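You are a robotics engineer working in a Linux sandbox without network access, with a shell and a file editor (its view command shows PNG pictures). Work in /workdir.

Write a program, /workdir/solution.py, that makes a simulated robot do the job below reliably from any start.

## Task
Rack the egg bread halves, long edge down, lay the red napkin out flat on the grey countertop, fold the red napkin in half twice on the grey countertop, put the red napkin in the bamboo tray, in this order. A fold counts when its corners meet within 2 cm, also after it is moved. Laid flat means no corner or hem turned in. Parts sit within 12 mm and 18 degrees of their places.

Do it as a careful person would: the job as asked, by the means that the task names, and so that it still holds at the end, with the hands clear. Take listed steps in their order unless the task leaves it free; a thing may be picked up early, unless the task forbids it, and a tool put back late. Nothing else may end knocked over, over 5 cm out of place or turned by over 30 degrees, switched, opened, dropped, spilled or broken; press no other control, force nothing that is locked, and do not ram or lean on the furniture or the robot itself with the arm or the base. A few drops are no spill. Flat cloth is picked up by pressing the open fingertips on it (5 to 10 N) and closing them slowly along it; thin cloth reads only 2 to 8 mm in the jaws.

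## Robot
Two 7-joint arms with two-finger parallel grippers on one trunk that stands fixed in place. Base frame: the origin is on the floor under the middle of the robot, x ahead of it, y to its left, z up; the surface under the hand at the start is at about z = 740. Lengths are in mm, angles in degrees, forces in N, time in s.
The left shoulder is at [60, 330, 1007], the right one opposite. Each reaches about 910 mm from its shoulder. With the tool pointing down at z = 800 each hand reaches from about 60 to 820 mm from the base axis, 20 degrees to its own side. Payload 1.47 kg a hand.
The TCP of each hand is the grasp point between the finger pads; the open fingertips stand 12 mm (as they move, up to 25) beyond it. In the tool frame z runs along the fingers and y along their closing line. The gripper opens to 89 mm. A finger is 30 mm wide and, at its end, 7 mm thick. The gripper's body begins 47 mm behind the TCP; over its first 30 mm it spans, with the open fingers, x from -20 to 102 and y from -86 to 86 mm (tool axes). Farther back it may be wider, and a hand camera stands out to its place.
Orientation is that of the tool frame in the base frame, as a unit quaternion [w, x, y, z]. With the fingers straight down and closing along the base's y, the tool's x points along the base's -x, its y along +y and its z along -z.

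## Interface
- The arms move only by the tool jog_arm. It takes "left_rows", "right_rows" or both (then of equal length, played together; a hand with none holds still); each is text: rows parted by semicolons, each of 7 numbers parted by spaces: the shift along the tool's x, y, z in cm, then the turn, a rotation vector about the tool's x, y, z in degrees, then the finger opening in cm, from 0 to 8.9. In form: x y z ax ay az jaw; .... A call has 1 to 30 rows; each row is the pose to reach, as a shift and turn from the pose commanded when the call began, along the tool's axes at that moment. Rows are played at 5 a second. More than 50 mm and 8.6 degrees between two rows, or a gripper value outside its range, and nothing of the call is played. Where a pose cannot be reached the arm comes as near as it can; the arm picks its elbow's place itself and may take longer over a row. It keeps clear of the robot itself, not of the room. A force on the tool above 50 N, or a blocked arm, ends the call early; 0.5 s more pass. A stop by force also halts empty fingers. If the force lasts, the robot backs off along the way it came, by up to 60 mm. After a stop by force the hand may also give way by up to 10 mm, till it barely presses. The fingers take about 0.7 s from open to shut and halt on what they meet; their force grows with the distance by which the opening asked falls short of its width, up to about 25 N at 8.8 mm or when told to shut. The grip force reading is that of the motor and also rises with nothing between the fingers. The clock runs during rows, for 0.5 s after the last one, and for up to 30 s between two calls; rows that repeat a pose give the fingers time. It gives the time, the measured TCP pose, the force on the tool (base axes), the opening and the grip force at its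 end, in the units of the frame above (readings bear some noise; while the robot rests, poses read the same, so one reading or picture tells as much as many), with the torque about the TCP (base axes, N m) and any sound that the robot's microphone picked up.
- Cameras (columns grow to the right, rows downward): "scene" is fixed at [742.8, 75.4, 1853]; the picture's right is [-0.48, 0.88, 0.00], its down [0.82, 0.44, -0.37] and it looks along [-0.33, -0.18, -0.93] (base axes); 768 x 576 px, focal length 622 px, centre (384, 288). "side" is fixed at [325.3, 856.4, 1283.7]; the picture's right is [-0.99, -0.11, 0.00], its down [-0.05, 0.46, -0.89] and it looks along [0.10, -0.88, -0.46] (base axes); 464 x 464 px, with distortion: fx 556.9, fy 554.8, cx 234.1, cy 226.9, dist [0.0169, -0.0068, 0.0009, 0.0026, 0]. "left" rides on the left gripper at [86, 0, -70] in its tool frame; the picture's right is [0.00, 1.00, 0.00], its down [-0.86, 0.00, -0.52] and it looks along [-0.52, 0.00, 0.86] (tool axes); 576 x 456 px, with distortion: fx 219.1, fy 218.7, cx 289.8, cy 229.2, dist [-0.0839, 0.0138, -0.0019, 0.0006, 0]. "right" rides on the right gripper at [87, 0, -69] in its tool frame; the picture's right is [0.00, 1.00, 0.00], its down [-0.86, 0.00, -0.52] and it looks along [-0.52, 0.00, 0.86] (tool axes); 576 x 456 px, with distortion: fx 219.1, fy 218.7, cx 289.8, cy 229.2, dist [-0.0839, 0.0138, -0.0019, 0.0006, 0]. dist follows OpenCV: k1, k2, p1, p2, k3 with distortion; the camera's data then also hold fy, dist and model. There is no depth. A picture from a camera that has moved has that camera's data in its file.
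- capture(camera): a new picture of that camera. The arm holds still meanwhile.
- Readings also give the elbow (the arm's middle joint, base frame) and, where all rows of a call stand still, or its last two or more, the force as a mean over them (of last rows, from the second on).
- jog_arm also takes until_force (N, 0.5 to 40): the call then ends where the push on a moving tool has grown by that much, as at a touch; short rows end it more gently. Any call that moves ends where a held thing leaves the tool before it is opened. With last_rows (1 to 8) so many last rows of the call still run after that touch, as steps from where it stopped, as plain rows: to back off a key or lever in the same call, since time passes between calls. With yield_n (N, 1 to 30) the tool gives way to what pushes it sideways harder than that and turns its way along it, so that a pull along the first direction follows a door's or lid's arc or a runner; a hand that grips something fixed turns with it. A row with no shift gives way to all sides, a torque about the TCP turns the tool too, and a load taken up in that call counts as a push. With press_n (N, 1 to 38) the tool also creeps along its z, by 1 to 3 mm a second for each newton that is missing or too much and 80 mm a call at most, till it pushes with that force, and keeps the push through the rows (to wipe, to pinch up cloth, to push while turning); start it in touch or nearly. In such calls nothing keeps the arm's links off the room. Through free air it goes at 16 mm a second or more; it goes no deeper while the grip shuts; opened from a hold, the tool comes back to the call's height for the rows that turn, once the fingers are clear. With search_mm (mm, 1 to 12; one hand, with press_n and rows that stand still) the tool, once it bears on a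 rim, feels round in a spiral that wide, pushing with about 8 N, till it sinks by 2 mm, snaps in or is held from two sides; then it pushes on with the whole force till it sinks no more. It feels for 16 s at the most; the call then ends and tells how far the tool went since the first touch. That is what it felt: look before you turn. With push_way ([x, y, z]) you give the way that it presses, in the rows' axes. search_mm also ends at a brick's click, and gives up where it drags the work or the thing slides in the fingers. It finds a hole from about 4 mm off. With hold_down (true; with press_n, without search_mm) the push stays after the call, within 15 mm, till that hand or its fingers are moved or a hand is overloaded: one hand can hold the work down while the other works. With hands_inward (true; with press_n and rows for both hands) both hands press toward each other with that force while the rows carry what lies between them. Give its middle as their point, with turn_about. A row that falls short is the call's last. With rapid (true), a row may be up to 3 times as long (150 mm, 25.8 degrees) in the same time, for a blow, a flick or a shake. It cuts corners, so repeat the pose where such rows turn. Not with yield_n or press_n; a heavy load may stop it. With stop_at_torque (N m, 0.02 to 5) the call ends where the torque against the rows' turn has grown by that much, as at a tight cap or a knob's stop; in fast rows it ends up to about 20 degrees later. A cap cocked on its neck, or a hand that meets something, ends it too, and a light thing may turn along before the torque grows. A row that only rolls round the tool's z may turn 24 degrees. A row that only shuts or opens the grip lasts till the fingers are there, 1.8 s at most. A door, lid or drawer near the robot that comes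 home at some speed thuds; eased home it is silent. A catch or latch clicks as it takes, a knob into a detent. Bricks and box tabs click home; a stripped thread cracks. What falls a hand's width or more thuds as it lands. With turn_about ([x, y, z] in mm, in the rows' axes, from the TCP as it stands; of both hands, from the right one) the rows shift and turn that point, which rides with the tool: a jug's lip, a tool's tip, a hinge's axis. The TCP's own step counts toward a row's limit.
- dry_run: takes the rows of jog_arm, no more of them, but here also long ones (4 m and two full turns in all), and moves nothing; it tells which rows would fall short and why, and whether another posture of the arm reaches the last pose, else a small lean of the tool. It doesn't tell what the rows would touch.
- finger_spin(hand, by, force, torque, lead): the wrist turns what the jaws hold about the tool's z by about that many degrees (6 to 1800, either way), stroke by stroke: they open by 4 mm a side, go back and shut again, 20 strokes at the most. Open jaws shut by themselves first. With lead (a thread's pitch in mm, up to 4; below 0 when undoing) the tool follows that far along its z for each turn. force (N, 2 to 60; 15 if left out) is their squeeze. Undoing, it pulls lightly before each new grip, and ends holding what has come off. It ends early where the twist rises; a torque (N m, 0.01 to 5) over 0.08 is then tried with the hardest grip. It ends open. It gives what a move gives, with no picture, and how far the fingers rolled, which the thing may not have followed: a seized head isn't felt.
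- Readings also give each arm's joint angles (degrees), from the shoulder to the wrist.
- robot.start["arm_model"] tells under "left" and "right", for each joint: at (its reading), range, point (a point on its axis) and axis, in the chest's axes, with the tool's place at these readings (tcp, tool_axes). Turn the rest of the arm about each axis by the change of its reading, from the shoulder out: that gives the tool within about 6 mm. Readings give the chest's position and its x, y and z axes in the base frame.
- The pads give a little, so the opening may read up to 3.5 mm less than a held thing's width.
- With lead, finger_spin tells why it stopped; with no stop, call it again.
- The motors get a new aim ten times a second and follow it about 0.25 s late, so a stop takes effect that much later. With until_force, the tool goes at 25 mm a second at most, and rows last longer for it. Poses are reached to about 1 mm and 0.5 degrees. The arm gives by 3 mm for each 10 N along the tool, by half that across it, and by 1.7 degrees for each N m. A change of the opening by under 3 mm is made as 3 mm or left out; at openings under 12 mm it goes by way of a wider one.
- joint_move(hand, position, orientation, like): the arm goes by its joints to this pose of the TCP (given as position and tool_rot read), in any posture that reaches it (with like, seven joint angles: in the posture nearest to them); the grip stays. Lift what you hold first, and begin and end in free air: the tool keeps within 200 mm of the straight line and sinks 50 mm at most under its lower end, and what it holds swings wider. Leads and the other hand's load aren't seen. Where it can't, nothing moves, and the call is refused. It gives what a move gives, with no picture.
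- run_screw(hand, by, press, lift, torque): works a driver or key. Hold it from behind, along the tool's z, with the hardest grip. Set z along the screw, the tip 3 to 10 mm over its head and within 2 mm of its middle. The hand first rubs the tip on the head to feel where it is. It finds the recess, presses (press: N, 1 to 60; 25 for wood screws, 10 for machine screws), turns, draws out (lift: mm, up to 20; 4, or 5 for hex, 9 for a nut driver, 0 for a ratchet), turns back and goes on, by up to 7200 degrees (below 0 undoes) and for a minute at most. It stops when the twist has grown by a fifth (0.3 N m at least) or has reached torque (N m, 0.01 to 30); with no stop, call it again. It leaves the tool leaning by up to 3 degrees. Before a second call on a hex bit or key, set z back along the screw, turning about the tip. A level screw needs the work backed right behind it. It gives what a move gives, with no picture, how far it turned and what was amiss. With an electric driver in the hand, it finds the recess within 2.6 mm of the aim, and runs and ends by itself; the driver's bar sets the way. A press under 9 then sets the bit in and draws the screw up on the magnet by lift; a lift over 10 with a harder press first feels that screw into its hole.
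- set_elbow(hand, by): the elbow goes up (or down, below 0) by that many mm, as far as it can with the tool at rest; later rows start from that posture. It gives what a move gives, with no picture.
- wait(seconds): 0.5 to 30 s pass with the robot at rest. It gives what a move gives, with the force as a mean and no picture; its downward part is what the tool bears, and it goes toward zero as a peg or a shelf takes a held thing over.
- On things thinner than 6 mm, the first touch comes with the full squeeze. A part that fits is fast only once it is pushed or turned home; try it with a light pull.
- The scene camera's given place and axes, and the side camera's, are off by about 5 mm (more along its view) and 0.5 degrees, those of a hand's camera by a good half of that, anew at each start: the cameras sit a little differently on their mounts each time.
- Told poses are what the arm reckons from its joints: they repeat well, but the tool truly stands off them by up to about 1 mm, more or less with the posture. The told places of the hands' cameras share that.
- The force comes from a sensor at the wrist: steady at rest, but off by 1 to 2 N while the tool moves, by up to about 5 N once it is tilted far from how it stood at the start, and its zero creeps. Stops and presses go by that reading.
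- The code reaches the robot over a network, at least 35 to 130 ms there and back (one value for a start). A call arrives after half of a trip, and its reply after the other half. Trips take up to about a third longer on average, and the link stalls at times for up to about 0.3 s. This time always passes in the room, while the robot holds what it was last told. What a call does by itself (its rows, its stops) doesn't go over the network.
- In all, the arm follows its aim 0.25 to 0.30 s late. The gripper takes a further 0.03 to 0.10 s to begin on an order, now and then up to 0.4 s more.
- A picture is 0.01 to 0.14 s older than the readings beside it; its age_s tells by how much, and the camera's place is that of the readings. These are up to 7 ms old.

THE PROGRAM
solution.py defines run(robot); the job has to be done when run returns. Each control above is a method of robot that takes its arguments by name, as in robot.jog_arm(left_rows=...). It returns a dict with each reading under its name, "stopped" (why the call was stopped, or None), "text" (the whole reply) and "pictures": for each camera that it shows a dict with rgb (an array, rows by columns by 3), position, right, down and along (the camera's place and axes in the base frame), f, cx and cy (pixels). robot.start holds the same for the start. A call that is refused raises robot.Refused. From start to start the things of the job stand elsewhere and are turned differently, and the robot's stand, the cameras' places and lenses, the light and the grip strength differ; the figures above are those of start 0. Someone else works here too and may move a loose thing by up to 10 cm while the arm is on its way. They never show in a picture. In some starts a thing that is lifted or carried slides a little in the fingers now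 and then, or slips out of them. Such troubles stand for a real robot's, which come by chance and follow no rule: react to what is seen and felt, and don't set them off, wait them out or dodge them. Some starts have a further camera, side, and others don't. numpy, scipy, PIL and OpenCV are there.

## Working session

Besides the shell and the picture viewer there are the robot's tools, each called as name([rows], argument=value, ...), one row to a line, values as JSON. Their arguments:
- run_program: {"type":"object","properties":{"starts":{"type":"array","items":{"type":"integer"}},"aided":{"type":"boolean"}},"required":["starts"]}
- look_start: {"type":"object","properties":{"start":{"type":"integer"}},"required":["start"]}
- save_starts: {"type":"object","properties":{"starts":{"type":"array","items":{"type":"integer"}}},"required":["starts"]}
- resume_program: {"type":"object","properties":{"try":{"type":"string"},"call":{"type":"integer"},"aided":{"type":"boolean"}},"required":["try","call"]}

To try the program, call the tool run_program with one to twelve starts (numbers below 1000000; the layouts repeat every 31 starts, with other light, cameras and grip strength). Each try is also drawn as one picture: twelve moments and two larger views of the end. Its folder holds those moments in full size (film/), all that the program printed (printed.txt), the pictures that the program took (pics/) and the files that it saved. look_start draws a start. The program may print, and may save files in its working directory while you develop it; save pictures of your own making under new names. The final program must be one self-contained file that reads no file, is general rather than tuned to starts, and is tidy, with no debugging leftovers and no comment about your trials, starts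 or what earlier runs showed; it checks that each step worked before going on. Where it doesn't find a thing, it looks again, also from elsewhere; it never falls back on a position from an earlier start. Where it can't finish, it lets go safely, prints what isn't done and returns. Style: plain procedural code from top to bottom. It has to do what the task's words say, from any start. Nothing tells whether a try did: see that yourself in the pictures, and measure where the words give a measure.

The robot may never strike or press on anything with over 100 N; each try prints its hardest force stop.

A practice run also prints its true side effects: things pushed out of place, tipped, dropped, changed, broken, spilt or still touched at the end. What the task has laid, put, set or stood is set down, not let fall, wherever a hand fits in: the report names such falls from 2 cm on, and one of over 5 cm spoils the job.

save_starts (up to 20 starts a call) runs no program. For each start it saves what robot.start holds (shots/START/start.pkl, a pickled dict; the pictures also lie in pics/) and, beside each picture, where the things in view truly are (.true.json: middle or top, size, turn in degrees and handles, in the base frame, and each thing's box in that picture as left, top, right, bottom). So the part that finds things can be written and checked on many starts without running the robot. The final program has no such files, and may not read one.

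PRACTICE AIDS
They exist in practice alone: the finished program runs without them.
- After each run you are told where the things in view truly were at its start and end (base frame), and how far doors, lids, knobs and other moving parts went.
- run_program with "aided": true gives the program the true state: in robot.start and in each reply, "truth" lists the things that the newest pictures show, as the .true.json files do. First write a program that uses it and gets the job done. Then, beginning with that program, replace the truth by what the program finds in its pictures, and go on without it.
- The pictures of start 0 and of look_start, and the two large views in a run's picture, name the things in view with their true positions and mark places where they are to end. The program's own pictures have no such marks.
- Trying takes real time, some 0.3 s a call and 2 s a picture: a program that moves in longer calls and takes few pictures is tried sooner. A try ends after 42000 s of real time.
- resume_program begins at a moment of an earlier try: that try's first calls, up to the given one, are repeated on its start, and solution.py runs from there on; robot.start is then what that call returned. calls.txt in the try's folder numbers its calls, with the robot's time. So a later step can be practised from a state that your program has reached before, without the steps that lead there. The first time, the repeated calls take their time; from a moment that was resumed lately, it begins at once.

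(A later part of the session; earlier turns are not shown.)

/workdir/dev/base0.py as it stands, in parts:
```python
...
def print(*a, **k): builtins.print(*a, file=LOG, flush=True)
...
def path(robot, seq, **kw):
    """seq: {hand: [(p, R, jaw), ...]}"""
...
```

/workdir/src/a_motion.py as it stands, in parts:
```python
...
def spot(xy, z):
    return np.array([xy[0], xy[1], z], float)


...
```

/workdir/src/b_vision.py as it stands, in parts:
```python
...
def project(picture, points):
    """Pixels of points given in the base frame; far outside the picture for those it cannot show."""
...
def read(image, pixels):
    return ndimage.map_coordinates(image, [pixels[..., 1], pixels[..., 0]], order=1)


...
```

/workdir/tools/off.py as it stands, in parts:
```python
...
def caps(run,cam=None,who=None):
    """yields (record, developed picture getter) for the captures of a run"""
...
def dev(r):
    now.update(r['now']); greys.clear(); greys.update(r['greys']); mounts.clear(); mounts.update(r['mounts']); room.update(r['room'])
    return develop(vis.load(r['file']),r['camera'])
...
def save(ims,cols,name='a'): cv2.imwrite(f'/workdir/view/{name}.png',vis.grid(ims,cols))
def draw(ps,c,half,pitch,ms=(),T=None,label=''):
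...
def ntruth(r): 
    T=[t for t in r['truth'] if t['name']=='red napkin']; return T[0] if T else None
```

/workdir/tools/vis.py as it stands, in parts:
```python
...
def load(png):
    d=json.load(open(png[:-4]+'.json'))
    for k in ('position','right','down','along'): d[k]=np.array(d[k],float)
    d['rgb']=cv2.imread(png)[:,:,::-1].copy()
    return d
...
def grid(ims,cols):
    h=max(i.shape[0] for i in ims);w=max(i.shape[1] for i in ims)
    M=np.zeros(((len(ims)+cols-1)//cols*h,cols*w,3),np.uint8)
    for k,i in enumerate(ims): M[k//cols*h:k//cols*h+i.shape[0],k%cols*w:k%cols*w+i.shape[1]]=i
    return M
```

```bash
cd /workdir; ls dev tools | tr '\n' ' '; for s in 99 100 101 102 106 109 116 117 119; do echo "== $s"; grep -h -E "^hang|^## (quarter|TRAY|  edge)" runs/037_start$s/log.txt | cut -c1-200; done
```

```text
dev: b1.py b2.py base0.py d1.py d2.py d3.py d4.py d5.py e1.py e10.py e11.py e12.py e13.py e14.py e15.py e16.py e2.py e3.py e4.py e5.py e6.py e7.py e8.py e9.py f1.py f_base.py lib1.py lib2.py t1.py  tools: b.sh chk.py colstat.py crop.py ears.py m.sh mont.py off.py p.sh recs.py views.py vis.py z.py == 99
## quarter 5 (174, 170, ([-1.0, -5.0], 0.92)) 0 8 [[-1,2,1],[0,3,2],[3,-1,3],[-1,-5,0]]
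##   edge 3.1
hang ([[-97, 80, 63], [-101, 74, 61], [-101, 86, 69], [-85, 81, 65]], 3.1)
## TRAY [-3. -2.] 0 0.88 8 (178, 166, ([-0.0, -3.0], 0.79)) true 24 [[-55,59,2],[-73,63,5],[-78,64,8],[-69,66,1]] [ 1. -2.] 775.0
## quarter 9 (176, 172, ([1.0, -9.0], 0.92)) -3 21 [[0,0,2],[2,-13,0],[-2,4,0],[-1,8,0]]
##   edge 3.6
hang ([[-121, 77, 70], [-86, 74, 66], [-98, 70, 60], [-125, 77, 62]], 3.6)
## TRAY [ 2. -1.] 1 0.92 7 (177, 171, ([1.0, -7.0], 0.92)) true 28 [[-75,80,2],[-59,62,0],[-82,77,1],[-86,70,2]] [2. 1.] 770.0
== 100
## quarter 9 (175, 173, ([0.0, -9.0], 0.94)) -5 17 [[-4,-10,0],[-6,6,0],[5,5,0],[5,-1,3]]
##   edge 3.1
hang ([[-126, 34, 11], [-131, 37, 4], [-145, 54, 5], [-162, 50, 8]], 2.7)
## TRAY [5. 0.] 1 0.97 7 (172, 167, ([-7.0, 0.0], 0.94)) true 35 [[-64,45,1],[-78,74,1],[-80,77,2],[-78,71,3]] [ 3. -1.] 766.0
== 101
## quarter 14 (176, 173, ([2.0, -14.0], 0.92)) -5 16 [[0,-6,0],[-7,8,0],[4,4,1],[2,-6,3]]
##   edge 3.6
## quarter 9 (170, 169, ([-7.0, -5.0], 0.9)) -1 41 [[-1,-30,0],[-3,11,0],[6,10,0],[-3,9,3]]
##   edge 3.6
hang ([[-128, 70, 16], [-145, 66, 7], [-156, 69, 10], [-154, 61, 14]], 3.6)
## TRAY [ 2. -0.] 0 0.97 12 (171, 170, ([-12.0, 1.0], 0.92)) true 12 [[-75,77,1],[-78,74,2],[-77,78,3],[-77,66,4]] [2. 0.] 761.0
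== 102
## quarter 7 (178, 168, ([-3.0, -5.0], 0.91)) -3 12 [[-2,1,1],[1,0,1],[6,-1,2],[-6,-1,0]]
##   edge 3.9
hang ([[-142, 53, 3], [-154, 48, 5], [-157, 47, 11], [-134, 49, 4]], 3.9)
## TRAY [3. 4.] 1 0.97 2 (170, 170, ([-2.0, -0.0], 0.94)) true 4 [[-80,81,2],[-79,78,3],[-79,82,4],[-77,81,1]] [3. 4.] 759.0
== 106
## quarter 8 (171, 171, ([-1.0, -8.0], 0.92)) -2 14 [[-1,2,1],[-3,6,1],[1,-2,2],[3,-7,0]]
##   edge 3.7
hang ([[-162, 45, 6], [-173, 46, 6], [-162, 48, 16], [-119, 48, 9]], 3.3)
## TRAY [ 1. -4.] 1 0.96 16 (175, 172, ([-15.0, -3.0], 0.91)) true 26 [[-87,51,1],[-88,55,1],[-81,63,1],[-78,76,1]] [ 3. -5.] 767.0
## quarter 15 (182, 174, ([-9.0, -12.0], 0.89)) -3 26 [[2,1,12],[-7,9,2],[-3,3,8],[8,-12,0]]
== 109
## quarter 15 (175, 173, ([1.0, -15.0], 0.89)) -2 24 [[-3,9,0],[3,10,0],[2,-8,16],[-1,-10,0]]
##   edge 4.0
## quarter 14 (174, 174, ([1.0, -14.0], 0.91)) 4 23 [[-1,6,1],[-2,10,1],[4,-8,14],[0,-9,0]]
##   edge 4.0
## quarter 13 (174, 172, ([2.0, -13.0], 0.91)) 0 22 [[-3,6,1],[-2,10,1],[4,-8,14],[0,-8,0]]
## quarter 9 (171, 170, ([-3.0, -8.0], 0.9)) -3 13 [[0,4,0],[-2,5,0],[1,-1,9],[2,-7,0]]
##   edge 3.6
hang ([[-136, 59, 4], [-151, 52, 7], [-156, 64, 14], [-129, 62, 8]], 3.6)
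## TRAY [ 4. -1.] 1 0.95 5 (176, 172, ([-4.0, -2.0], 0.94)) true 11 [[-81,80,1],[-82,74,2],[-78,76,11],[-75,80,1]] [3. 3.] 760.0
== 116
## quarter 10 (177, 172, ([-3.0, -10.0], 0.91)) -4 13 [[-3,2,0],[0,6,1],[5,-2,3],[-1,-7,0]]
##   edge 3.6
## quarter 11 (176, 171, ([-7.0, -8.0], 0.91)) 3 25 [[-1,2,0],[-8,8,0],[1,2,1],[8,-11,0]]
##   edge 3.1
## quarter 7 (172, 168, ([-5.0, -5.0], 0.92)) 1 16 [[4,-1,1],[-6,6,1],[0,3,2],[2,-8,0]]
##   edge 3.1
hang ([[-146, 56, 7], [-159, 53, 5], [-154, 57, 12], [-135, 62, 9]], 3.1)
## TRAY [ 2. -4.] 0 0.97 4 (173, 171, ([-4.0, -2.0], 0.94)) true 11 [[-79,77,2],[-82,71,2],[-80,74,3],[-74,77,1]] [ 3. -3.] 759.0
== 117
## quarter 8 (176, 171, ([-1.0, -8.0], 0.91)) -3 13 [[-4,4,1],[1,4,2],[4,-1,3],[-2,-8,0]]
##   edge 3.7
hang ([[-152, 45, 4], [-165, 44, 2], [-154, 51, 11], [-129, 48, 5]], 3.7)
## TRAY [4. 6.] 0 0.95 4 (174, 171, ([-2.0, -3.0], 0.94)) true 13 [[-76,81,1],[-80,75,1],[-74,81,4],[-71,83,1]] [3. 4.] 758.0
== 119
## quarter 6 (174, 174, ([-1.0, -6.0], 0.93)) -1 16 [[2,2,0],[4,1,3],[0,-9,0],[-6,5,0]]
##   edge 3.5
hang ([[-143, 61, 12], [-158, 60, 11], [-132, 78, 18], [-138, 59, 7]], 3.5)
## TRAY [5. 3.] -1 0.96 16 (176, 173, ([-16.0, 1.0], 0.94)) true 21 [[-76,76,1],[-78,73,4],[-65,89,1],[-79,75,1]] [4. 1.] 763.0
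```

```bash
cd /workdir; cat tools/off.py; cat tools/views.py; cat /tmp/v.py; awk '{print $1,$2,$3,$4}' runs/037_start117/log.txt | grep -E "^[0-9]" | awk '{if($4!=p){print; p=$4}}' | awk 'NR%3==0' | tr '\n' ';'
```

```text
import sys,glob,json,os,pickle; sys.path.insert(0,'/workdir/tools')
import vis
for f in sorted(glob.glob('/workdir/src/[a-c]_*.py'))+sorted(glob.glob('/workdir/src/[e-y]_*.py')): exec(compile(open(f).read(),f,'exec'))
def truth(n):
    T=json.load(open(f'/workdir/shots/{n}/pics/000_scene.true.json')); return T if isinstance(T,list) else T['things']
def begin(n):
    s=pickle.load(open(f'/workdir/shots/{n}/start.pkl','rb')); now.clear(); note(s); greys.clear(); mounts.clear()
    return {c:develop(p,c) for c,p in s['pictures'].items()}
def caps(run,cam=None,who=None):
    """yields (record, developed picture getter) for the captures of a run"""
    R=[]; fh=open(f'/workdir/runs/{run}/caps.pkl','rb')
    while True:
        try: R.append(pickle.load(fh))
        except EOFError: break
    fs=[f for f in sorted(glob.glob(f'/workdir/runs/{run}/pics/*.png'),key=lambda f:int(os.path.basename(f).split('_')[0])) if '/000_' not in f][-len(R):]
    for r,f in zip(R,fs): r['file']=f; r['run']=run
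    return [r for r in R if (cam is None or r['camera']==cam) and (who is None or who in r['who'])]
def dev(r):
    now.update(r['now']); greys.clear(); greys.update(r['greys']); mounts.clear(); mounts.update(r['mounts']); room.update(r['room'])
    return develop(vis.load(r['file']),r['camera'])
def show(m): return np.ascontiguousarray(np.swapaxes(m,0,1)[::-1,::-1])
def save(ims,cols,name='a'): cv2.imwrite(f'/workdir/view/{name}.png',vis.grid(ims,cols))
def draw(ps,c,half,pitch,ms=(),T=None,label=''):
    P=plane(c,half,741,pitch); im=None
    for p in ps:
        a=sample(p,'rgb',P)
        if im is None: im=a
        else:
            m=(P[...,1]<c[1]); im[m]=a[m]
    im=show(im)[:,:,::-1].copy()
    px=lambda q:(int((half-(q[1]-c[1]))/pitch),int((half-(q[0]-c[0]))/pitch))
    if T is not None:
        for q in T: cv2.circle(im,px(q),4,(0,255,0),1)
    for m in ms:
        col=(255,255,0) if m.place in CORNERS else (0,255,255)
        cv2.line(im,px(m.xy),px(m.xy+20*unit(m.yaw)),col,1); cv2.line(im,px(m.xy),px(m.xy+20*unit(m.yaw+90)),col,1)
        if m.score: cv2.putText(im,'%d%s'%(m.score*100,''.join('P' if v==0 else 'R' if v==SIDE else '' for v in m.place)),px(m.xy-14*unit(m.yaw+90)+(0,10)),0,0.4,col,1)
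    cv2.putText(im,label,(5,16),0,0.5,(255,255,0),1)
    return im
def ntruth(r): 
    T=[t for t in r['truth'] if t['name']=='red napkin']; return T[0] if T else None
exec(open('/workdir/tools/off.py').read())
run=sys.argv[1]; starts=sys.argv[2].split(','); cols=int(sys.argv[3]); pitch=float(sys.argv[4]) if len(sys.argv)>4 else 1.6
ims=[]
for n in starts:
    R=caps(f'{run}_start{n}',who='view_napkin'); row=[]
    for a,b in zip(R[::2],R[1::2]):
        ps={r['camera']:dev(r) for r in (a,b)}; c=np.array(a['room']['napkin']); T=ntruth(b) or ntruth(a)
        pts,cl=cloth_in(ps,c); ms=[]
        if cl is not None:
            cloth=pts[cl][:,:2]; room['napkin']=(cloth.min(0)+cloth.max(0))/2
            if length(room['napkin']-c)>=45: continue
            ms=marks_on(ps,cloth,CORNERS,0.74)+[m._replace(score=0) for m in marks_on(ps,cloth,HEMS,0.8)]
        row.append(draw([ps['left'],ps['right']],c,210,pitch,ms,T and T['own_corners'],f'{n}'))
    ims+=(row+[0*row[0]]*cols)[:cols] if cols>0 else row[cols:]
save(ims,int(sys.argv[5]) if len(sys.argv)>5 else abs(cols))
exec(open('/workdir/tools/off.py').read())
ims=[]
for run in sys.argv[1:]:
  for r in caps(run,'right'):
    im=cv2.imread(r['file'])[60:400,110:470].copy()
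    cv2.putText(im,f"{run[:3]} {r['n']} {r['who']}",(5,18),0,0.6,(255,255,0),2); ims.append(im)
save(ims,int(os.environ.get('C',6)))
5 44s t=12.2 rack_breads;12 80s t=22.0 pick_bread;17 107s t=28.8 pass_to_left;22 140s t=37.0 take_upright;32 197s t=52.2 rack_breads;41 242s t=63.0 pick_bread;46 275s t=70.0 pass_to_left;51 318s t=78.6 take_upright;61 394s t=96.3 rack_breads;68 427s t=105.2 pick_bread;73 459s t=112.5 pass_to_left;78 495s t=122.5 take_upright;88 560s t=140.2 rack_breads;95 599s t=152.8 pick_bread;100 635s t=162.6 pass_to_left;105 677s t=173.3 take_upright;115 726s t=None lookouts;123 772s t=207.0 gather;129 928s t=223.1 tauten;136 1070s t=238.0 view_napkin;148 1148s t=254.6 close_along;153 1283s t=266.6 fold_once;161 1323s t=281.0 fold_again;168 1387s t=293.9 close_along;176 1608s t=311.7 together;180 1725s t=319.8 lay_quarter;183 1744s t=324.6 view_napkin;199 1949s t=354.0 put_in_tray;
```

```bash
cd /workdir; cat > /tmp/t1.py <<'E'
exec(open('/workdir/tools/off.py').read())
ims=[]
for s in [100,106,119,101,102,117]:
    R=caps(f'037_start{s}')
    sc=[r for r in R if r['camera']=='scene' and r['who']=='put_in_tray'][0]
    vt=[r for r in R if r['who']=='view_tray' and r['n']>sc['n']][0]
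    q=[r for r in R if r['who']=='view_napkin' and r['n']<sc['n']][-2:]
    ps=[dev(r) for r in q]; c=np.array(q[0]['room']['napkin'])
    ims.append(draw(ps[:1],c,110,0.65,(),ntruth(q[0])['own_corners'],f'{s} counter'))
    p=dev(sc); m=np.array(sc['room']['tray'][0]); u=project(p,spot(m-(90,0),820)[None])[0].astype(int)
    im=cv2.imread(sc['file'])[max(u[1]-70,0):u[1]+70,max(u[0]-70,0):u[0]+70]; ims.append(cv2.resize(im,ims[0].shape[1::-1],interpolation=cv2.INTER_CUBIC))
    p=dev(vt); ims.append(draw([p],m,110,0.65,(),ntruth(vt)['own_corners'],f'{s} tray'))
save(ims,6)
E
python3 /tmp/t1.py
```

```text
(no output)
```

View /workdir/view/a.png

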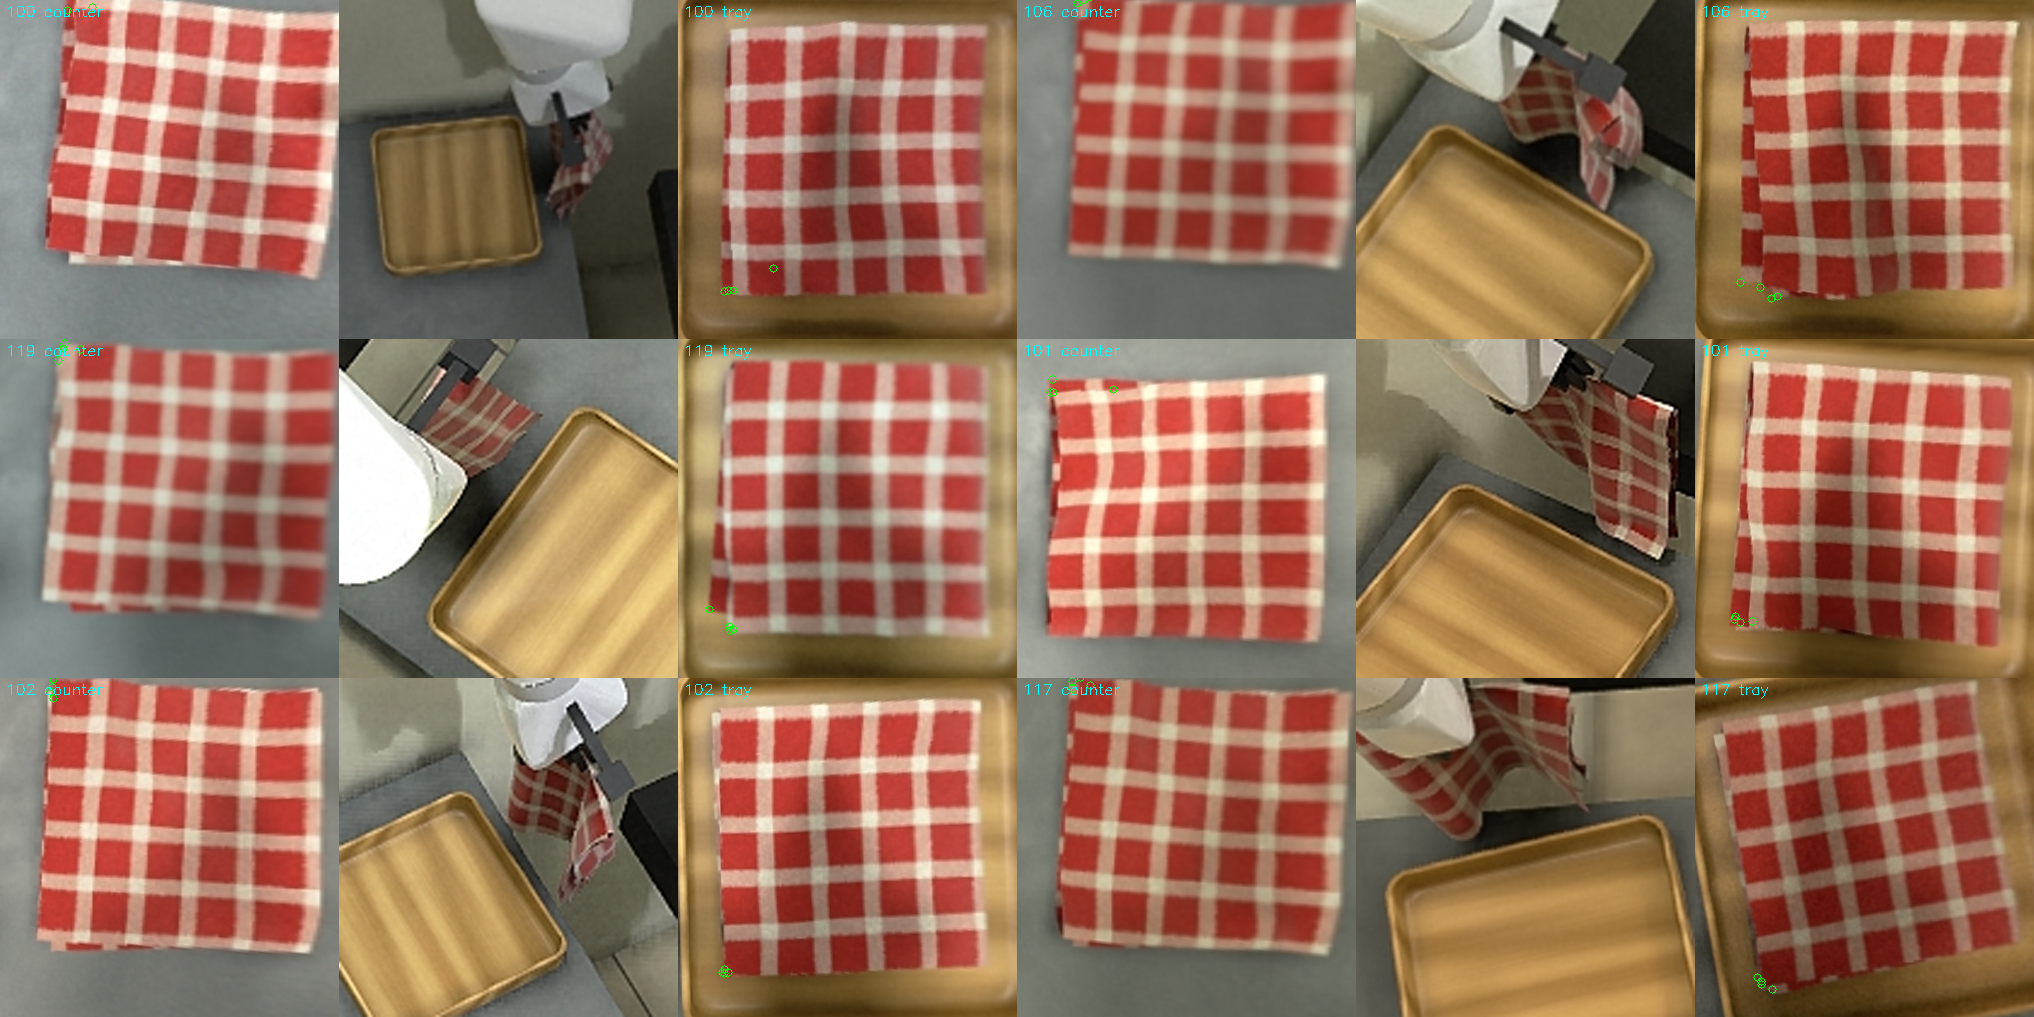

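```bash
cd /workdir; ls -lt --time-style=+%H:%M dev | head -16 | awk '{print $6,$7,$5}' | tr '\n' ';'; echo; grep -l -i tray dev/*.py | tr '\n' ' '; echo; cat dev/e16.py | head -70
```

```text
  ;05:21 f1.py 943;05:21 f_base.py 3359;22:15 d5.py 6184;21:18 d4.py 5335;18:35 t1.py 853;17:34 d3.py 805;14:31 d2.py 398;14:19 d1.py 327;13:50 b2.py 434;12:31 b1.py 7132;11:07 e16.py 3845;10:53 e15.py 735;10:23 e14.py 2687;10:23 lib2.py 3958;10:23 lib1.py 4485;
dev/b1.py dev/d3.py dev/e8.py dev/e9.py dev/t1.py 
def main(robot):
    k = START // 31 % 12; R = 'right'; L = 'left'
    flat0(robot); info = ''; a = None
    fold1(robot, 90, 0)
    move(robot, {L: at((420, 300), 900, lean=(0, 0)), R: at((470, 100), 900, 0, (0, 0), 84)})
    cap(robot, R); C = ncorners(); xb = C[:, 0].mean(); x0 = xb - 164
    phi = heading(C[1] + C[2] - C[0] - C[3]) - 90; u = unit(phi); M = C[:, :2].mean(0) - u * 164; y0 = M[1]
    say('fold1', nap())
    Z = np.zeros(2); d = np.array([0, -1. if k % 2 else 1.])
    repose(robot, L, [x0 - 20, y0 + 60, 900], -150)
    wm, zm, lean, drag = [(50, 800, 15, 35), (44, 790, 15, 35), (50, 795, 20, 25)][k // 2 % 3]
    two = k >= 6; s = 120 if two else 88
    move(robot, {R: at((xb + 30, y0), 850, 0, (8, 0)), L: at((x0, y0), 850, -180, (0, 0))})
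    a = pinchr(robot, {L: (M + u * 17, phi - 180, wm, Z)})
    move(robot, {L: at(position(L)[:2] - u * drag, zm, lean=-u * lean), R: at((x0 + 150, y0), 850)}, step=10, hold=1)
    cap(robot, 'side'); cap(robot, R); C = ncorners()[:, :2]; info = nap()
    G = position(L)[:2]; phi = heading(C.mean(0) - G); u = unit(phi)
    a += clamp(robot, R, G + u * (s - 12), phi, 44, 6, u * (4 if two else 10), over=50)
    cap(robot, R); cap(robot, 'side'); info += nap()
    end = np.array([x0 + 50, -50 if d[1] < 0 else 190])
    if two:
        gap = length(position(L) - position(R)); drop = math.degrees(math.asin((position(L)[2] - position(R)[2]) / gap))
        ln = {L: -lean - drop * .6, R: 4 - drop * .6}; sg = {L: -1, R: 1}; dz = {L: gap * math.sin(math.radians(drop * .4)), R: 0}; gap *= math.cos(math.radians(drop * .4))
        yw = {L: -180, R: 0}; X = np.array([1., 0]); mid = (position(L) + position(R))[:2] / 2
        move(robot, {h: at(mid + u * sg[h] * gap / 2, 860 + dz[h], lean=u * ln[h]) for h in HANDS}, step=20)
        W = lambda h, s, z, t: at(end + d * s + X * sg[h] * gap / 2, z + dz[h] * (z - 770) / 160, yw[h], d * t + X * ln[h])
        move(robot, {h: W(h, -260, 930, 0) for h in HANDS}, step=22, turn=5, hold=1)
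        cap(robot, 'side'); cap(robot, R); info += nap()
        move(robot, {h: [W(h, s, z, t) for s, z, t in [(-215, 890, 0), (-130, 868, 0), (-25, 785, 20), (0, 778, 20)]] for h in HANDS}, step=22)
        cap(robot, 'side'); dwell(robot, HANDS, 2, jaw=26)
        move(robot, {h: W(h, 45, 825, 20) for h in HANDS}, step=15)
        move(robot, {L: at((300, 300), 950, -90, (0, 0))}); repose(robot, L, [130, 560, 950], 40)
    else:
        dwell(robot, [L], 2, jaw=26)
        move(robot, {L: [at(position(L)[:2] - [45, 0], zm + 35), at((330, 100), 900, lean=(0, 0))]}, step=25)
        repose(robot, L, [130, 560, 950], 40)
        move(robot, {R: at(z=800, yaw=0, lean=(0, 0))}, step=15)
        info += lay1(robot, R, end, d)
    cap(robot, 'side'); c = np.array(TRUTH['red napkin']['centre'][:2])
    move(robot, {R: reach(R, c + [10, 0], 900, 0, (0, 0), 84)})
    cap(robot, R)
    say('FOLD2', k, a, info, 'spread', spread(), nap())
    if spread() > 40: return
    Q = np.array(TRUTH['red napkin']['corners'])[:, :2]; K = ncorners()[:, :2].mean(0)
    M = max(Q, key=lambda q: length(q - K)); E = max(Q, key=lambda q: q @ d + q[0]); al = unit(heading(E - M)); nr = unit(heading(al) - 90 * d[1]); go = d
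    din = (12, 15, 18)[k % 3]
    a = edge(robot, {R: ((M + E) / 2, nr, heading(al), din, 14, Z)})
    cap(robot, R); info = nap(); P = position(R)[:2]
    move(robot, {R: [at(P + go * 10, 812), at(P + go * 60, 812)]}, step=15); cap(robot, 'side'); info += nap()
    move(robot, {R: [at(P + go * 85, 774)]}, step=15)
    dwell(robot, [R], 2, jaw=26)
    move(robot, {R: [at(P + go * 100, 820)]}, step=15)
    c = np.array(TRUTH['red napkin']['centre'][:2]) + go * 30
    move(robot, {R: reach(R, c + [10, 0], 900, 0, (0, 0), 84)}); cap(robot, R)
    say('MOVED', din, a, 'spread', spread(), nap(), TRUTH['red napkin']['top_z'])
```

```bash
cd /workdir; python3 - <<'E'
import json,numpy as np
for n in range(31):
    T=json.load(open(f'shots/{n}/pics/000_scene.true.json')); T=T if isinstance(T,list) else T['things']
    g=lambda s:[t for t in T if t['name']==s][0]
    c,t,r=g('grey countertop'),g('bamboo tray'),g('toast rack')
    if n==0: print(c,t)
    cc=c.get('top') or c.get('centre'); sz=c['size']
    print(n,'tray',t['centre'][:2],round(t['yaw']+90),'rack',r['centre'][:2],'front',cc[0]-sz[1]/2 if sz[1]<sz[0] else cc[0]-sz[0]/2,'right',cc[1]-max(sz[:2])/2, 'gap', t['centre'][1]-(cc[1]-max(sz[:2])/2))
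E
```

```text
{'name': 'grey countertop', 'top': [548.0, 153.0, 740.0], 'size': [1473.0, 680.0], 'yaw': 90.0} {'name': 'bamboo tray', 'centre': [336.0, -463.0, 755.0], 'size': [220.0, 220.0, 30.0], 'yaw': -91.0, 'tilt': 0, 'foot_top_z': [740.0, 770.0], 'box': [167, 149, 315, 280]}
0 tray [336.0, -463.0] -1 rack [685.0, -398.0] front 208.0 right -583.5 gap 120.5
1 tray [400.0, -410.0] 0 rack [621.0, -436.0] front 258.0 right -533.5 gap 123.5
2 tray [496.0, -434.0] 4 rack [723.0, -414.0] front 308.0 right -583.5 gap 149.5
3 tray [420.0, -406.0] 2 rack [643.0, -430.0] front 258.0 right -533.5 gap 127.5
4 tray [438.0, -414.0] 1 rack [690.0, -427.0] front 258.0 right -533.5 gap 119.5
5 tray [369.0, -458.0] -1 rack [616.0, -468.0] front 208.0 right -583.5 gap 125.5
6 tray [329.0, -362.0] 2 rack [694.0, -312.0] front 208.0 right -483.5 gap 121.5
7 tray [458.0, -453.0] 0 rack [823.0, -426.0] front 308.0 right -583.5 gap 130.5
8 tray [397.0, -398.0] -4 rack [612.0, -381.0] front 258.0 right -533.5 gap 135.5
9 tray [433.0, -420.0] 2 rack [775.0, -483.0] front 308.0 right -583.5 gap 163.5
10 tray [450.0, -660.0] 0 rack [804.0, -589.0] front 308.0 right -783.5 gap 123.5
11 tray [460.0, -450.0] -3 rack [762.0, -439.0] front 308.0 right -583.5 gap 133.5
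12 tray [400.0, -410.0] 0 rack [734.0, -372.0] front 258.0 right -533.5 gap 123.5
13 tray [366.0, -444.0] -2 rack [694.0, -342.0] front 208.0 right -583.5 gap 139.5
14 tray [466.0, -557.0] -5 rack [720.0, -510.0] front 308.0 right -683.5 gap 126.5
15 tray [350.0, -360.0] 0 rack [563.0, -347.0] front 208.0 right -483.5 gap 123.5
16 tray [340.0, -452.0] 6 rack [684.0, -419.0] front 208.0 right -583.5 gap 131.5
17 tray [400.0, -410.0] 0 rack [612.0, -385.0] front 258.0 right -533.5 gap 123.5
18 tray [404.0, -402.0] 7 rack [774.0, -316.0] front 258.0 right -533.5 gap 131.5
19 tray [353.0, -460.0] 2 rack [599.0, -431.0] front 208.0 right -583.5 gap 123.5
20 tray [500.0, -410.0] 0 rack [785.0, -358.0] front 358.0 right -533.5 gap 123.5
21 tray [352.0, -400.0] -6 rack [621.0, -379.0] front 208.0 right -534.5 gap 134.5
22 tray [337.0, -406.0] -1 rack [589.0, -378.0] front 208.0 right -534.5 gap 128.5
23 tray [424.0, -347.0] -5 rack [661.0, -321.0] front 258.0 right -483.5 gap 136.5
24 tray [451.0, -418.0] 10 rack [726.0, -446.0] front 308.0 right -583.5 gap 165.5
25 tray [328.0, -866.0] -1 rack [585.0, -844.0] front 208.0 right -984.5 gap 118.5
26 tray [494.0, -348.0] 0 rack [719.0, -312.0] front 308.0 right -483.5 gap 135.5
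27 tray [516.0, -516.0] 1 rack [844.0, -498.0] front 358.0 right -633.5 gap 117.5
28 tray [363.0, -463.0] -3 rack [693.0, -360.0] front 208.0 right -583.5 gap 120.5
29 tray [501.0, -405.0] 2 rack [740.0, -370.0] front 358.0 right -533.5 gap 128.5
30 tray [438.0, -467.0] 0 rack [656.0, -513.0] front 308.0 right -583.5 gap 116.5
```

```bash
cd /workdir; cat dev/t1.py; echo ------; cat dev/d3.py; echo -----; grep -n -i -B3 -A14 tray dev/e9.py | head -70; ls runs | sed 's/_start.*//' | uniq -c | tr '\n' ' '
```

```text
def restore(run, n):
    fh = open(f'/workdir/runs/{run}/caps.pkl', 'rb'); best = None
    while True:
        try: r = pickle.load(fh)
        except EOFError: break
        if r['n'] <= n: best = r
    greys.update(best['greys']); mounts.update(best['mounts']); room.update(best['room'])
    now['arm_model'] = best['now']['arm_model']; now['chest position'] = best['now']['chest position']
    for t in best['truth']: TRUTH[t['name']] = t
def main(robot):
    restore(f'029_start{START}', CALL[START])
    look(robot, 'scene')
    room['din'] = 16
    room['path'] = [(-140, 985, 22), (-150, 935, 22), (-100, 930, 22), (-55, 910, 22), (-15, 875, 22), (15, 830, 22), (45, 795, 20), (80, 783, 20)]
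    room['legs'] = [(2, 3), (3, 5), (5, 7), (7, 8)]
    put_in_tray(robot, quarter_of(robot))
CALL = {36: 75, 38: 98, 45: 120, 47: 141, 41: 125, 33: 115}
------
def main(robot):
    survey(robot)
    k = ORDER.index(START) if START in ORDER else 0
    room.update(passes=6, s=(108, 118)[k // 3 % 2], din=(16, 20)[k % 2])
    room['tries'] = [[(17, 50), (11, 50), (6, 50)], [(11, 50), (6, 50), (17, 50)], [(6, 50), (11, 44), (17, 50)]][k % 3]
    room['path'] = [(-85, 950, 12), (-60, 915, 15), (-20, 885, 18), (62, 795, 20), (80, 783, 20)]
    room['work'] = np.array([np.clip(room['front'] + 190, 520, 565), 60])
    room['napkin'] = search(robot, napkin_in)[0]
    corners = flatten(robot)
    if not fold_once(robot, corners): return say('no fold')
    crease = crease_of(robot, corners)
    if not crease or not fold_again(robot, crease): return say('no fold 2')
    put_in_tray(robot, quarter_of(robot))
ORDER = [32, 33, 34, 36, 38, 41, 45, 47, 51, 56, 39, 42]
-----
65-    say('FOLD2', (off, w), a, zs, 'spread', spread(), nap())
66-    if spread() > 40: return
67-    c = ncorners()[:, :2].mean(0); ctr = c - 82
68:    tray = np.array([336, -463.]); d = np.array([1., 0])
69-    if T == 0: a = pinch(robot, {R: (ctr + [0, -82 + 22], 0)}, 70, 8, 742); yaw = 90; e = 50
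70-    elif T == 1: a = pinch(robot, {R: (ctr + [0, -82 + 42], 0)}, 76, 8, 742); yaw = 90; e = 30
71-    else: a = pinch(robot, {R: (ctr + [8, 82 - 20], 90)}, 80, 8, 742); yaw = 0; e = 62
72-    cap(robot, R)
73-    p = position(R); s = 1 if T < 2 else -1
74-    move(robot, {R: [at(p[:2] + [0, 30 * s], p[2] + 90), at(p[:2] + [0, 50 * s], 965)]}, step=20)
75-    cap(robot, 'side'); zs = ncorners()[:, 2].astype(int).tolist()
76:    end = tray + d * e
77:    move(robot, {R: [at((300, -280), 965, yaw), at(tray - d * 150, 965)]}, step=28, turn=6, hold=2)
78-    s0 = -150 - e
79-    follow(robot, R, [(s0 + 10, 915, 0), (s0 + 90, 890, 0), (-15, 800, 15), (0, 785, 15)], end, d)
80-    cap(robot, 'scene')
81-    if T < 2: dwell(robot, [R], 2, jaw=26)
82-    else: move(robot, {R: [at(jaw=j) for j in (16, 32, 48, 64, 80)]})
83-    move(robot, {R: at(end + (35 if T < 2 else 0) * d, 815)}, step=15)
84:    move(robot, {R: at(tray + 20, 900, lean=(0, 0), jaw=80)})
85-    cap(robot, R)
86:    say('TRAY', T, a, zs, 'spread', spread(), TRUTH['red napkin']['centre'], nap())
      1 003       1 004       1 005       1 006       1 007       1 008       1 009       1 010       1 011       1 012       6 013      12 014      12 015      12 016      12 017      12 018      12 019      12 020      12 021       1 022      12 023       2 024      12 025       9 026      12 027      12 028      12 029       1 030      12 031      12 032      12 033       1 034       1 035       1 036      12 037 
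```

```bash
cd /workdir; for r in runs/0[12][0-9]_* runs/03[0-3]_*; do grep -h -E "TRAY" $r/printed.txt 2>/dev/null | sed "s|^|$(basename $r) |" | cut -c1-190; done | tail -70
```

```text
016_start279 TRAY 2 [(12.8, 26.4, 12.4, 25.8)] [902, 898, 898, 877] spread 85 [224.0, -477.0, 764.0] [[304,-463,746],[268,-478,745],[289,-533,746],[278,-449,746]]
016_start31 TRAY 0 [(6.0, 6.7, 3.9, 21.7)] [790, 802, 830, 790] spread 60 [341.0, -207.0, 764.0] [[354,-154,752],[328,-171,758],[309,-122,741],[336,-173,759]]
029_start33 TRAY 33 [[407,-373,746],[403,-378,751],[428,-357,746],[420,-361,747]] [ 4. -5.] 767.0
029_start36 TRAY 54 [[315,-387,746],[314,-387,746],[304,-382,746],[357,-393,746]] [ 7. -6.] 778.0
029_start38 TRAY 57 [[381,-378,746],[372,-388,746],[376,-377,747],[429,-383,746]] [ 4. -0.] 772.0
029_start41 TRAY 44 [[390,-585,746],[372,-601,746],[395,-592,749],[415,-592,746]] [ 5. -9.] 787.0
029_start45 TRAY 72 [[393,-508,746],[389,-490,749],[392,-482,752],[429,-544,747]] [4. 4.] 784.0
029_start47 TRAY 50 [[283,-382,757],[259,-397,750],[261,-382,753],[308,-389,746]] [5. 3.] 775.0
030_start36 TRAY 16 [[295,-376,747],[289,-382,747],[295,-378,749],[301,-372,746]] [3. 1.] 759.0
033_start60 TRAY [8. 0.] 172 169 -1 0.98 true 13 [[-76,79,8],[-69,83,1],[-77,83,1],[-76,73,6]] [4. 3.] 759.0
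033_start64 TRAY [ -1. -18.] 183 177 13 0.9 true 42 [[-87,52,1],[-91,43,1],[-91,50,1],[-104,14,10]] [ -0. -14.] 776.0
033_start65 TRAY [3. 0.] 173 170 1 0.96 true 13 [[-83,77,2],[-85,73,2],[-79,78,4],[-74,82,1]] [-1.  4.] 759.0
033_start66 TRAY [ -9. -23.] 182 169 11 0.85 true 83 [[-101,40,6],[-102,35,6],[-89,-35,38],[-98,39,5]] [ -8. -19.] 783.0
033_start66 TRAY [4. 2.] 172 168 0 0.98 true 13 [[-80,74,2],[-82,79,10],[-78,82,11],[-74,86,2]] [1. 5.] 763.0
033_start67 TRAY [ 6. -3.] 172 171 1 0.97 true 12 [[-81,78,3],[-81,81,1],[-76,82,1],[-82,72,5]] [1. 1.] 761.0
033_start68 TRAY [-0. 48.] 164 102 0 0.78 true 77 [[-24,121,-2],[-12,126,-4],[11,147,-4],[-65,140,3]] [ 0. 85.] 793.0
033_start69 TRAY [ 5. -2.] 174 172 -2 0.97 true 13 [[-74,87,1],[-79,75,2],[-76,81,2],[-80,76,5]] [1. 3.] 760.0
033_start72 TRAY [ 6. -2.] 176 172 0 0.96 true 18 [[-78,77,2],[-78,73,5],[-68,88,1],[-80,79,1]] [2. 2.] 762.0
033_start78 TRAY [ 2. -0.] 174 173 2 0.96 true 17 [[-77,87,1],[-79,70,5],[-86,78,1],[-84,74,1]] [-1.  2.] 764.0
033_start87 TRAY [ 7. -3.] 170 170 -1 0.98 true 12 [[-76,81,1],[-82,71,2],[-76,77,2],[-78,72,4]] [2. 1.] 759.0
033_start89 TRAY [ 9. -1.] 173 173 2 0.96 true 13 [[-76,85,1],[-81,78,2],[-77,82,4],[-70,86,1]] [4. 3.] 759.0
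```

```bash
cd /workdir; for r in runs/01[6-9]_* runs/02[0-3]_*; do grep -h -E "^(FOLD2|MOVED)" $r/printed.txt 2>/dev/null | grep -B1 MOVED | sed -E 's/.*(spread [0-9]+) (\[\[.*\]\]) ?([0-9.]*)$/\1 \2 \3/' | tr '\n' ' ' | sed "s|^|$(basename $r) |"; grep -q MOVED $r/printed.txt && echo; done | cut -c1-220 | tail -40; grep -n -A16 "^def edge" dev/lib2.py
```

```text
020_start124 spread 11 [[503,70,743],[502,72,744],[504,67,751],[503,61,742]]  spread 35 [[452,118,743],[462,113,744],[481,100,749],[451,112,742]]  
020_start155 spread 13 [[512,60,742],[512,63,743],[508,61,745],[514,50,742]]  spread 63 [[527,97,744],[507,104,742],[469,72,743],[526,86,742]]  
020_start186 spread 26 [[490,62,741],[513,49,741],[489,50,744],[493,38,741]]  spread 58 [[500,96,743],[513,83,741],[510,79,743],[466,53,756]]  
020_start217 spread 37 [[536,87,741],[531,90,741],[511,68,743],[527,53,740]]  spread 52 [[537,99,741],[545,97,741],[532,47,746],[512,68,741]]  
020_start248 spread 13 [[518,55,742],[518,57,743],[514,54,744],[519,44,742]]  spread 52 [[524,88,744],[510,96,741],[542,55,743],[522,78,742]]  
020_start31 spread 29 [[506,92,741],[510,97,742],[497,87,743],[500,70,741]]  spread 66 [[480,82,741],[485,75,741],[522,63,749],[491,17,740]]  
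020_start62 spread 40 [[486,69,741],[476,76,741],[474,71,743],[502,45,742]]  spread 58 [[506,119,742],[508,64,743],[512,61,744],[526,84,742]]  
020_start93 spread 24 [[501,54,741],[495,59,741],[498,51,743],[501,36,741]]  spread 20 [[518,94,741],[511,100,741],[516,93,742],[518,81,741]]  
021_start0 spread 32 [[505,75,757],[486,95,741],[481,86,742],[491,73,741]]  spread 32 [[466,0,756],[443,17,741],[443,5,743],[451,-1,741]] 786.0 
021_start124 spread 25 [[502,83,742],[510,72,744],[485,74,747],[502,66,741]]  spread 22 [[509,10,741],[515,0,744],[494,-5,746],[509,-7,741]] 765.0 
021_start155 spread 54 [[469,93,742],[515,65,741],[502,69,744],[481,62,741]]  spread 54 [[436,28,742],[476,-8,741],[466,-2,743],[447,-3,741]] 776.0 
021_start186 spread 39 [[508,116,741],[517,94,741],[538,92,744],[501,86,740]]  spread 27 [[437,54,741],[445,32,740],[458,37,742],[437,29,741]] 784.0 
021_start217 spread 40 [[487,105,742],[519,81,741],[505,78,753],[499,74,741]]  spread 45 [[427,38,743],[462,9,741],[449,8,751],[441,10,741]] 783.0 
021_start248 spread 28 [[508,84,741],[514,88,741],[509,79,743],[513,60,741]]  spread 26 [[521,-9,741],[528,-7,742],[528,-18,743],[524,-33,741]] 761.0 
021_start279 spread 30 [[515,88,742],[535,67,741],[515,74,743],[522,59,741]]  spread 30 [[508,7,742],[521,-19,742],[507,-21,744],[516,-22,741]] 773.0 
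021_start31 spread 39 [[494,110,741],[499,116,741],[476,94,743],[474,86,740]]  spread 31 [[449,30,741],[452,33,741],[438,12,744],[433,8,740]] 783.0 
021_start310 spread 25 [[503,89,741],[506,88,742],[487,80,747],[506,65,741]]  spread 24 [[504,18,741],[508,17,742],[493,3,745],[507,-6,741]] 773.0 
021_start341 spread 35 [[503,92,742],[518,78,743],[483,77,745],[513,64,741]]  spread 29 [[450,24,742],[461,10,743],[439,10,743],[460,-3,741]] 775.0 
021_start62 spread 33 [[487,87,743],[512,65,741],[493,63,748],[497,59,741]]  spread 50 [[468,8,744],[495,-11,741],[493,-35,748],[483,-20,741]] 771.0 
021_start93 spread 38 [[497,76,741],[511,64,741],[503,64,743],[495,38,740]]  spread 42 [[478,-5,741],[496,-18,741],[507,-36,741],[481,-37,740]] 780.0 
023_start0 spread 33 [[548,57,741],[523,52,741],[530,84,742],[529,74,744]]  spread 36 [[530,114,741],[504,111,741],[515,140,741],[528,137,745]] 770.0 
023_start155 spread 21 [[529,76,742],[529,76,742],[525,74,743],[534,56,741]]  spread 22 [[530,-10,741],[529,-9,742],[527,-11,743],[534,-30,741]] 758.0 
023_start186 spread 13 [[571,62,741],[563,60,741],[562,71,741],[566,65,744]]  spread 11 [[562,138,741],[555,136,741],[555,147,741],[557,142,744]] 756.0 
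023_start248 spread 37 [[541,12,741],[538,17,741],[550,48,741],[542,30,750]]  spread 33 [[533,83,741],[531,85,741],[544,114,741],[537,108,749]] 762.0 
023_start279 spread 13 [[569,64,743],[571,64,744],[569,67,744],[569,54,742]]  spread 12 [[561,-16,742],[563,-15,743],[560,-13,744],[561,-25,742]] 757.0 
023_start31 spread 19 [[529,72,742],[526,75,742],[524,76,744],[530,58,741]]  spread 18 [[524,-8,742],[522,-5,743],[519,-5,743],[526,-22,741]] 758.0 
023_start341 spread 21 [[553,87,741],[553,89,742],[548,82,743],[556,68,742]]  spread 21 [[551,7,741],[551,9,742],[546,3,743],[554,-12,742]] 758.0 
023_start62 spread 10 [[542,76,741],[540,76,741],[542,86,741],[540,79,744]]  spread 10 [[540,161,741],[538,161,741],[540,171,741],[538,165,745]] 756.0 
023_start93 spread 36 [[539,85,741],[537,87,741],[538,74,743],[548,53,741]]  spread 35 [[538,84,741],[537,86,741],[539,70,743],[548,53,741]] 760.0 
39:def edge(robot, spots, press=6):
40-    """spots: hand -> (edge point, inward unit, yaw, inside, outside, lean)"""
41-    go = {}
42-    for h, (p, u, a, din, dout, l) in spots.items():
43-        w = din + dout; go[h] = (p + u * (din - w / 2), a, w, TABLE + 3 + tip_length(w) + 12 * math.sin(math.radians(length(l))), l)
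44-    move(robot, {h: [at(p, z + 30, a, l, w)] for h, (p, a, w, z, l) in go.items()})
45-    move(robot, {h: [at(p, z + 4)] for h, (p, a, w, z, l) in go.items()}, step=30)
46-    dwell(robot, spots, 3, press_n=press)
47-    rows = {}
48-    for h, (p, u, a, din, dout, l) in spots.items():
49-        w = din + dout; sg = np.sign(axes_of(h)[:2, 1] @ u)
50-        rows[h] = [[0, sg * (w - max(v, 5)) / 2, tip_length(w) - tip_length(v), 0, 0, 0, v] for v in np.linspace(w, 0, 11)[1:]]
51-    play(robot, rows, press_n=press)
52-    a = [opening(h) for h in spots]
53-    play(robot, {h: [[0, 0, -z, 0, 0, 0, 0] for z in (1.5, 3, 4, 4, 4)] for h in spots}); squeeze(robot, spots)
54-    return a + [opening(h) for h in spots]
55-def lay1(robot, R, end, d, top=930):
```

```bash
cd /workdir; ls runs/037_start117/film; python3 - <<'E'
import cv2,glob
fs=sorted(glob.glob('/workdir/runs/021_start*/pics/*side*.png'))
print(len(fs), fs[:12])
E
```

```text
00_0s.png
01_24s.png
02_41s.png
03_65s.png
04_90s.png
05_114s.png
06_137s.png
07_170s.png
08_210s.png
09_265s.png
10_314s.png
11_379s.png
108 ['/workdir/runs/021_start0/pics/000_side.png', '/workdir/runs/021_start0/pics/032_side.png', '/workdir/runs/021_start0/pics/034_side.png', '/workdir/runs/021_start0/pics/053_side.png', '/workdir/runs/021_start0/pics/060_side.png', '/workdir/runs/021_start0/pics/067_side.png', '/workdir/runs/021_start0/pics/071_side.png', '/workdir/runs/021_start0/pics/074_side.png', '/workdir/runs/021_start0/pics/088_side.png', '/workdir/runs/021_start124/pics/000_side.png', '/workdir/runs/021_start124/pics/032_side.png', '/workdir/runs/021_start124/pics/035_side.png']
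```

```bash
cd /workdir; python3 - <<'E'
import cv2,glob,sys
sys.path.insert(0,'tools'); import vis
ims=[]
for s in (155,186,279):
    fs=sorted(glob.glob(f'/workdir/runs/023_start{s}/pics/*side*.png'))
    ims.append(cv2.imread(fs[-1]))
fs=sorted(glob.glob('/workdir/runs/037_start117/film/*.png'))
im=cv2.imread(fs[-1]); print(im.shape)
ims.append(cv2.resize(im,(464,464)))
cv2.imwrite('view/a.png',vis.grid(ims,4))
E
grep -n "put_in_tray\|take_edge" runs/037_start117/log.txt | cut -c1-170
```

```text
(400, 640, 3)
207:191 1789s t=342.1 take_edge joi hand=right |r [473,-74,900] y-4 l0,-0 F[-0.6,0.3,0.0] j87.7/0.0 q7=36
208:192 1792s t=343.3 take_edge jog  |r [474,-73,825] y-3 l-0,0 F[-0.6,0.1,0.1] j29.6/0.0 q7=35
209:193 1793s t=None take_edge cap camera=right nap [[563,87,742],[568,87,743],[571,82,744],[565,75,741]] 0.26
211:194 1798s t=344.6 take_edge jog  |r [474,-73,772] y-4 l0,-0 F[-0.7,-0.1,0.1] j29.6/0.1 q7=35
212:195 1809s t=345.8 take_edge jog press_n=6 |r [474,-73,767] y-4 l-0,-0 F[-1.1,-0.4,3.5] j29.6/0.1 q7=35 T[0.09,0.04,-0.03]
213:196 1865s t=348.6 take_edge jog press_n=6 |r [476,-61,767] y-4 l-0,-0 F[0.0,-1.0,5.6] j3.7/25.4 q7=36 T[0.01,0.05,-0.01]
214:197 1898s t=350.2 take_edge jog  |r [475,-61,767] y-4 l-0,-0 F[-0.5,-0.2,1.1] j3.7/25.8 q7=36
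216:198 1935s t=352.8 take_edge jog  |r [476,-41,940] y-4 l-0,-0 F[-0.4,-0.1,-0.6] j3.7/25.6 q7=39
217:199 1949s t=354.0 put_in_tray jog  |r [476,-41,1004] y-4 l-0,-0 F[-0.4,0.2,-0.2] j3.7/25.6 q7=38
218:200 1987s t=357.5 put_in_tray joi hand=right |r [418,-348,1005] y100 l12,2 F[-0.6,0.1,-0.1] j3.7/26.0 q7=-101
219:201 1998s t=358.5 put_in_tray jog  |r [418,-348,1005] y100 l12,2 F[-0.4,-0.1,-0.2] j3.7/26.1 q7=-101
220:202 1999s t=None put_in_tray cap camera=right nap [[409,-297,818],[400,-301,816],[409,-290,825],[431,-287,821]] 0.07
222:203 2033s t=361.8 put_in_tray jog  |r [302,-442,935] y100 l21,4 F[-0.2,-0.1,0.2] j3.7/26.4 q7=-111
223:204 2035s t=None put_in_tray cap camera=scene nap [[292,-397,749],[279,-400,747],[289,-391,756],[314,-390,750]] 0.07
224:205 2097s t=367.2 put_in_tray jog  |r [529,-404,782] y100 l20,3 F[-0.8,0.1,-0.1] j3.7/25.8 q7=-103
225:206 2109s t=368.4 put_in_tray jog  |r [529,-404,782] y100 l20,3 F[-0.5,0.0,-0.3] j25.5/0.0 q7=-103
226:207 2121s t=371.0 put_in_tray jog  |r [449,-396,930] y100 l-0,0 F[-0.4,0.3,-0.1] j25.5/0.0 q7=-109
```

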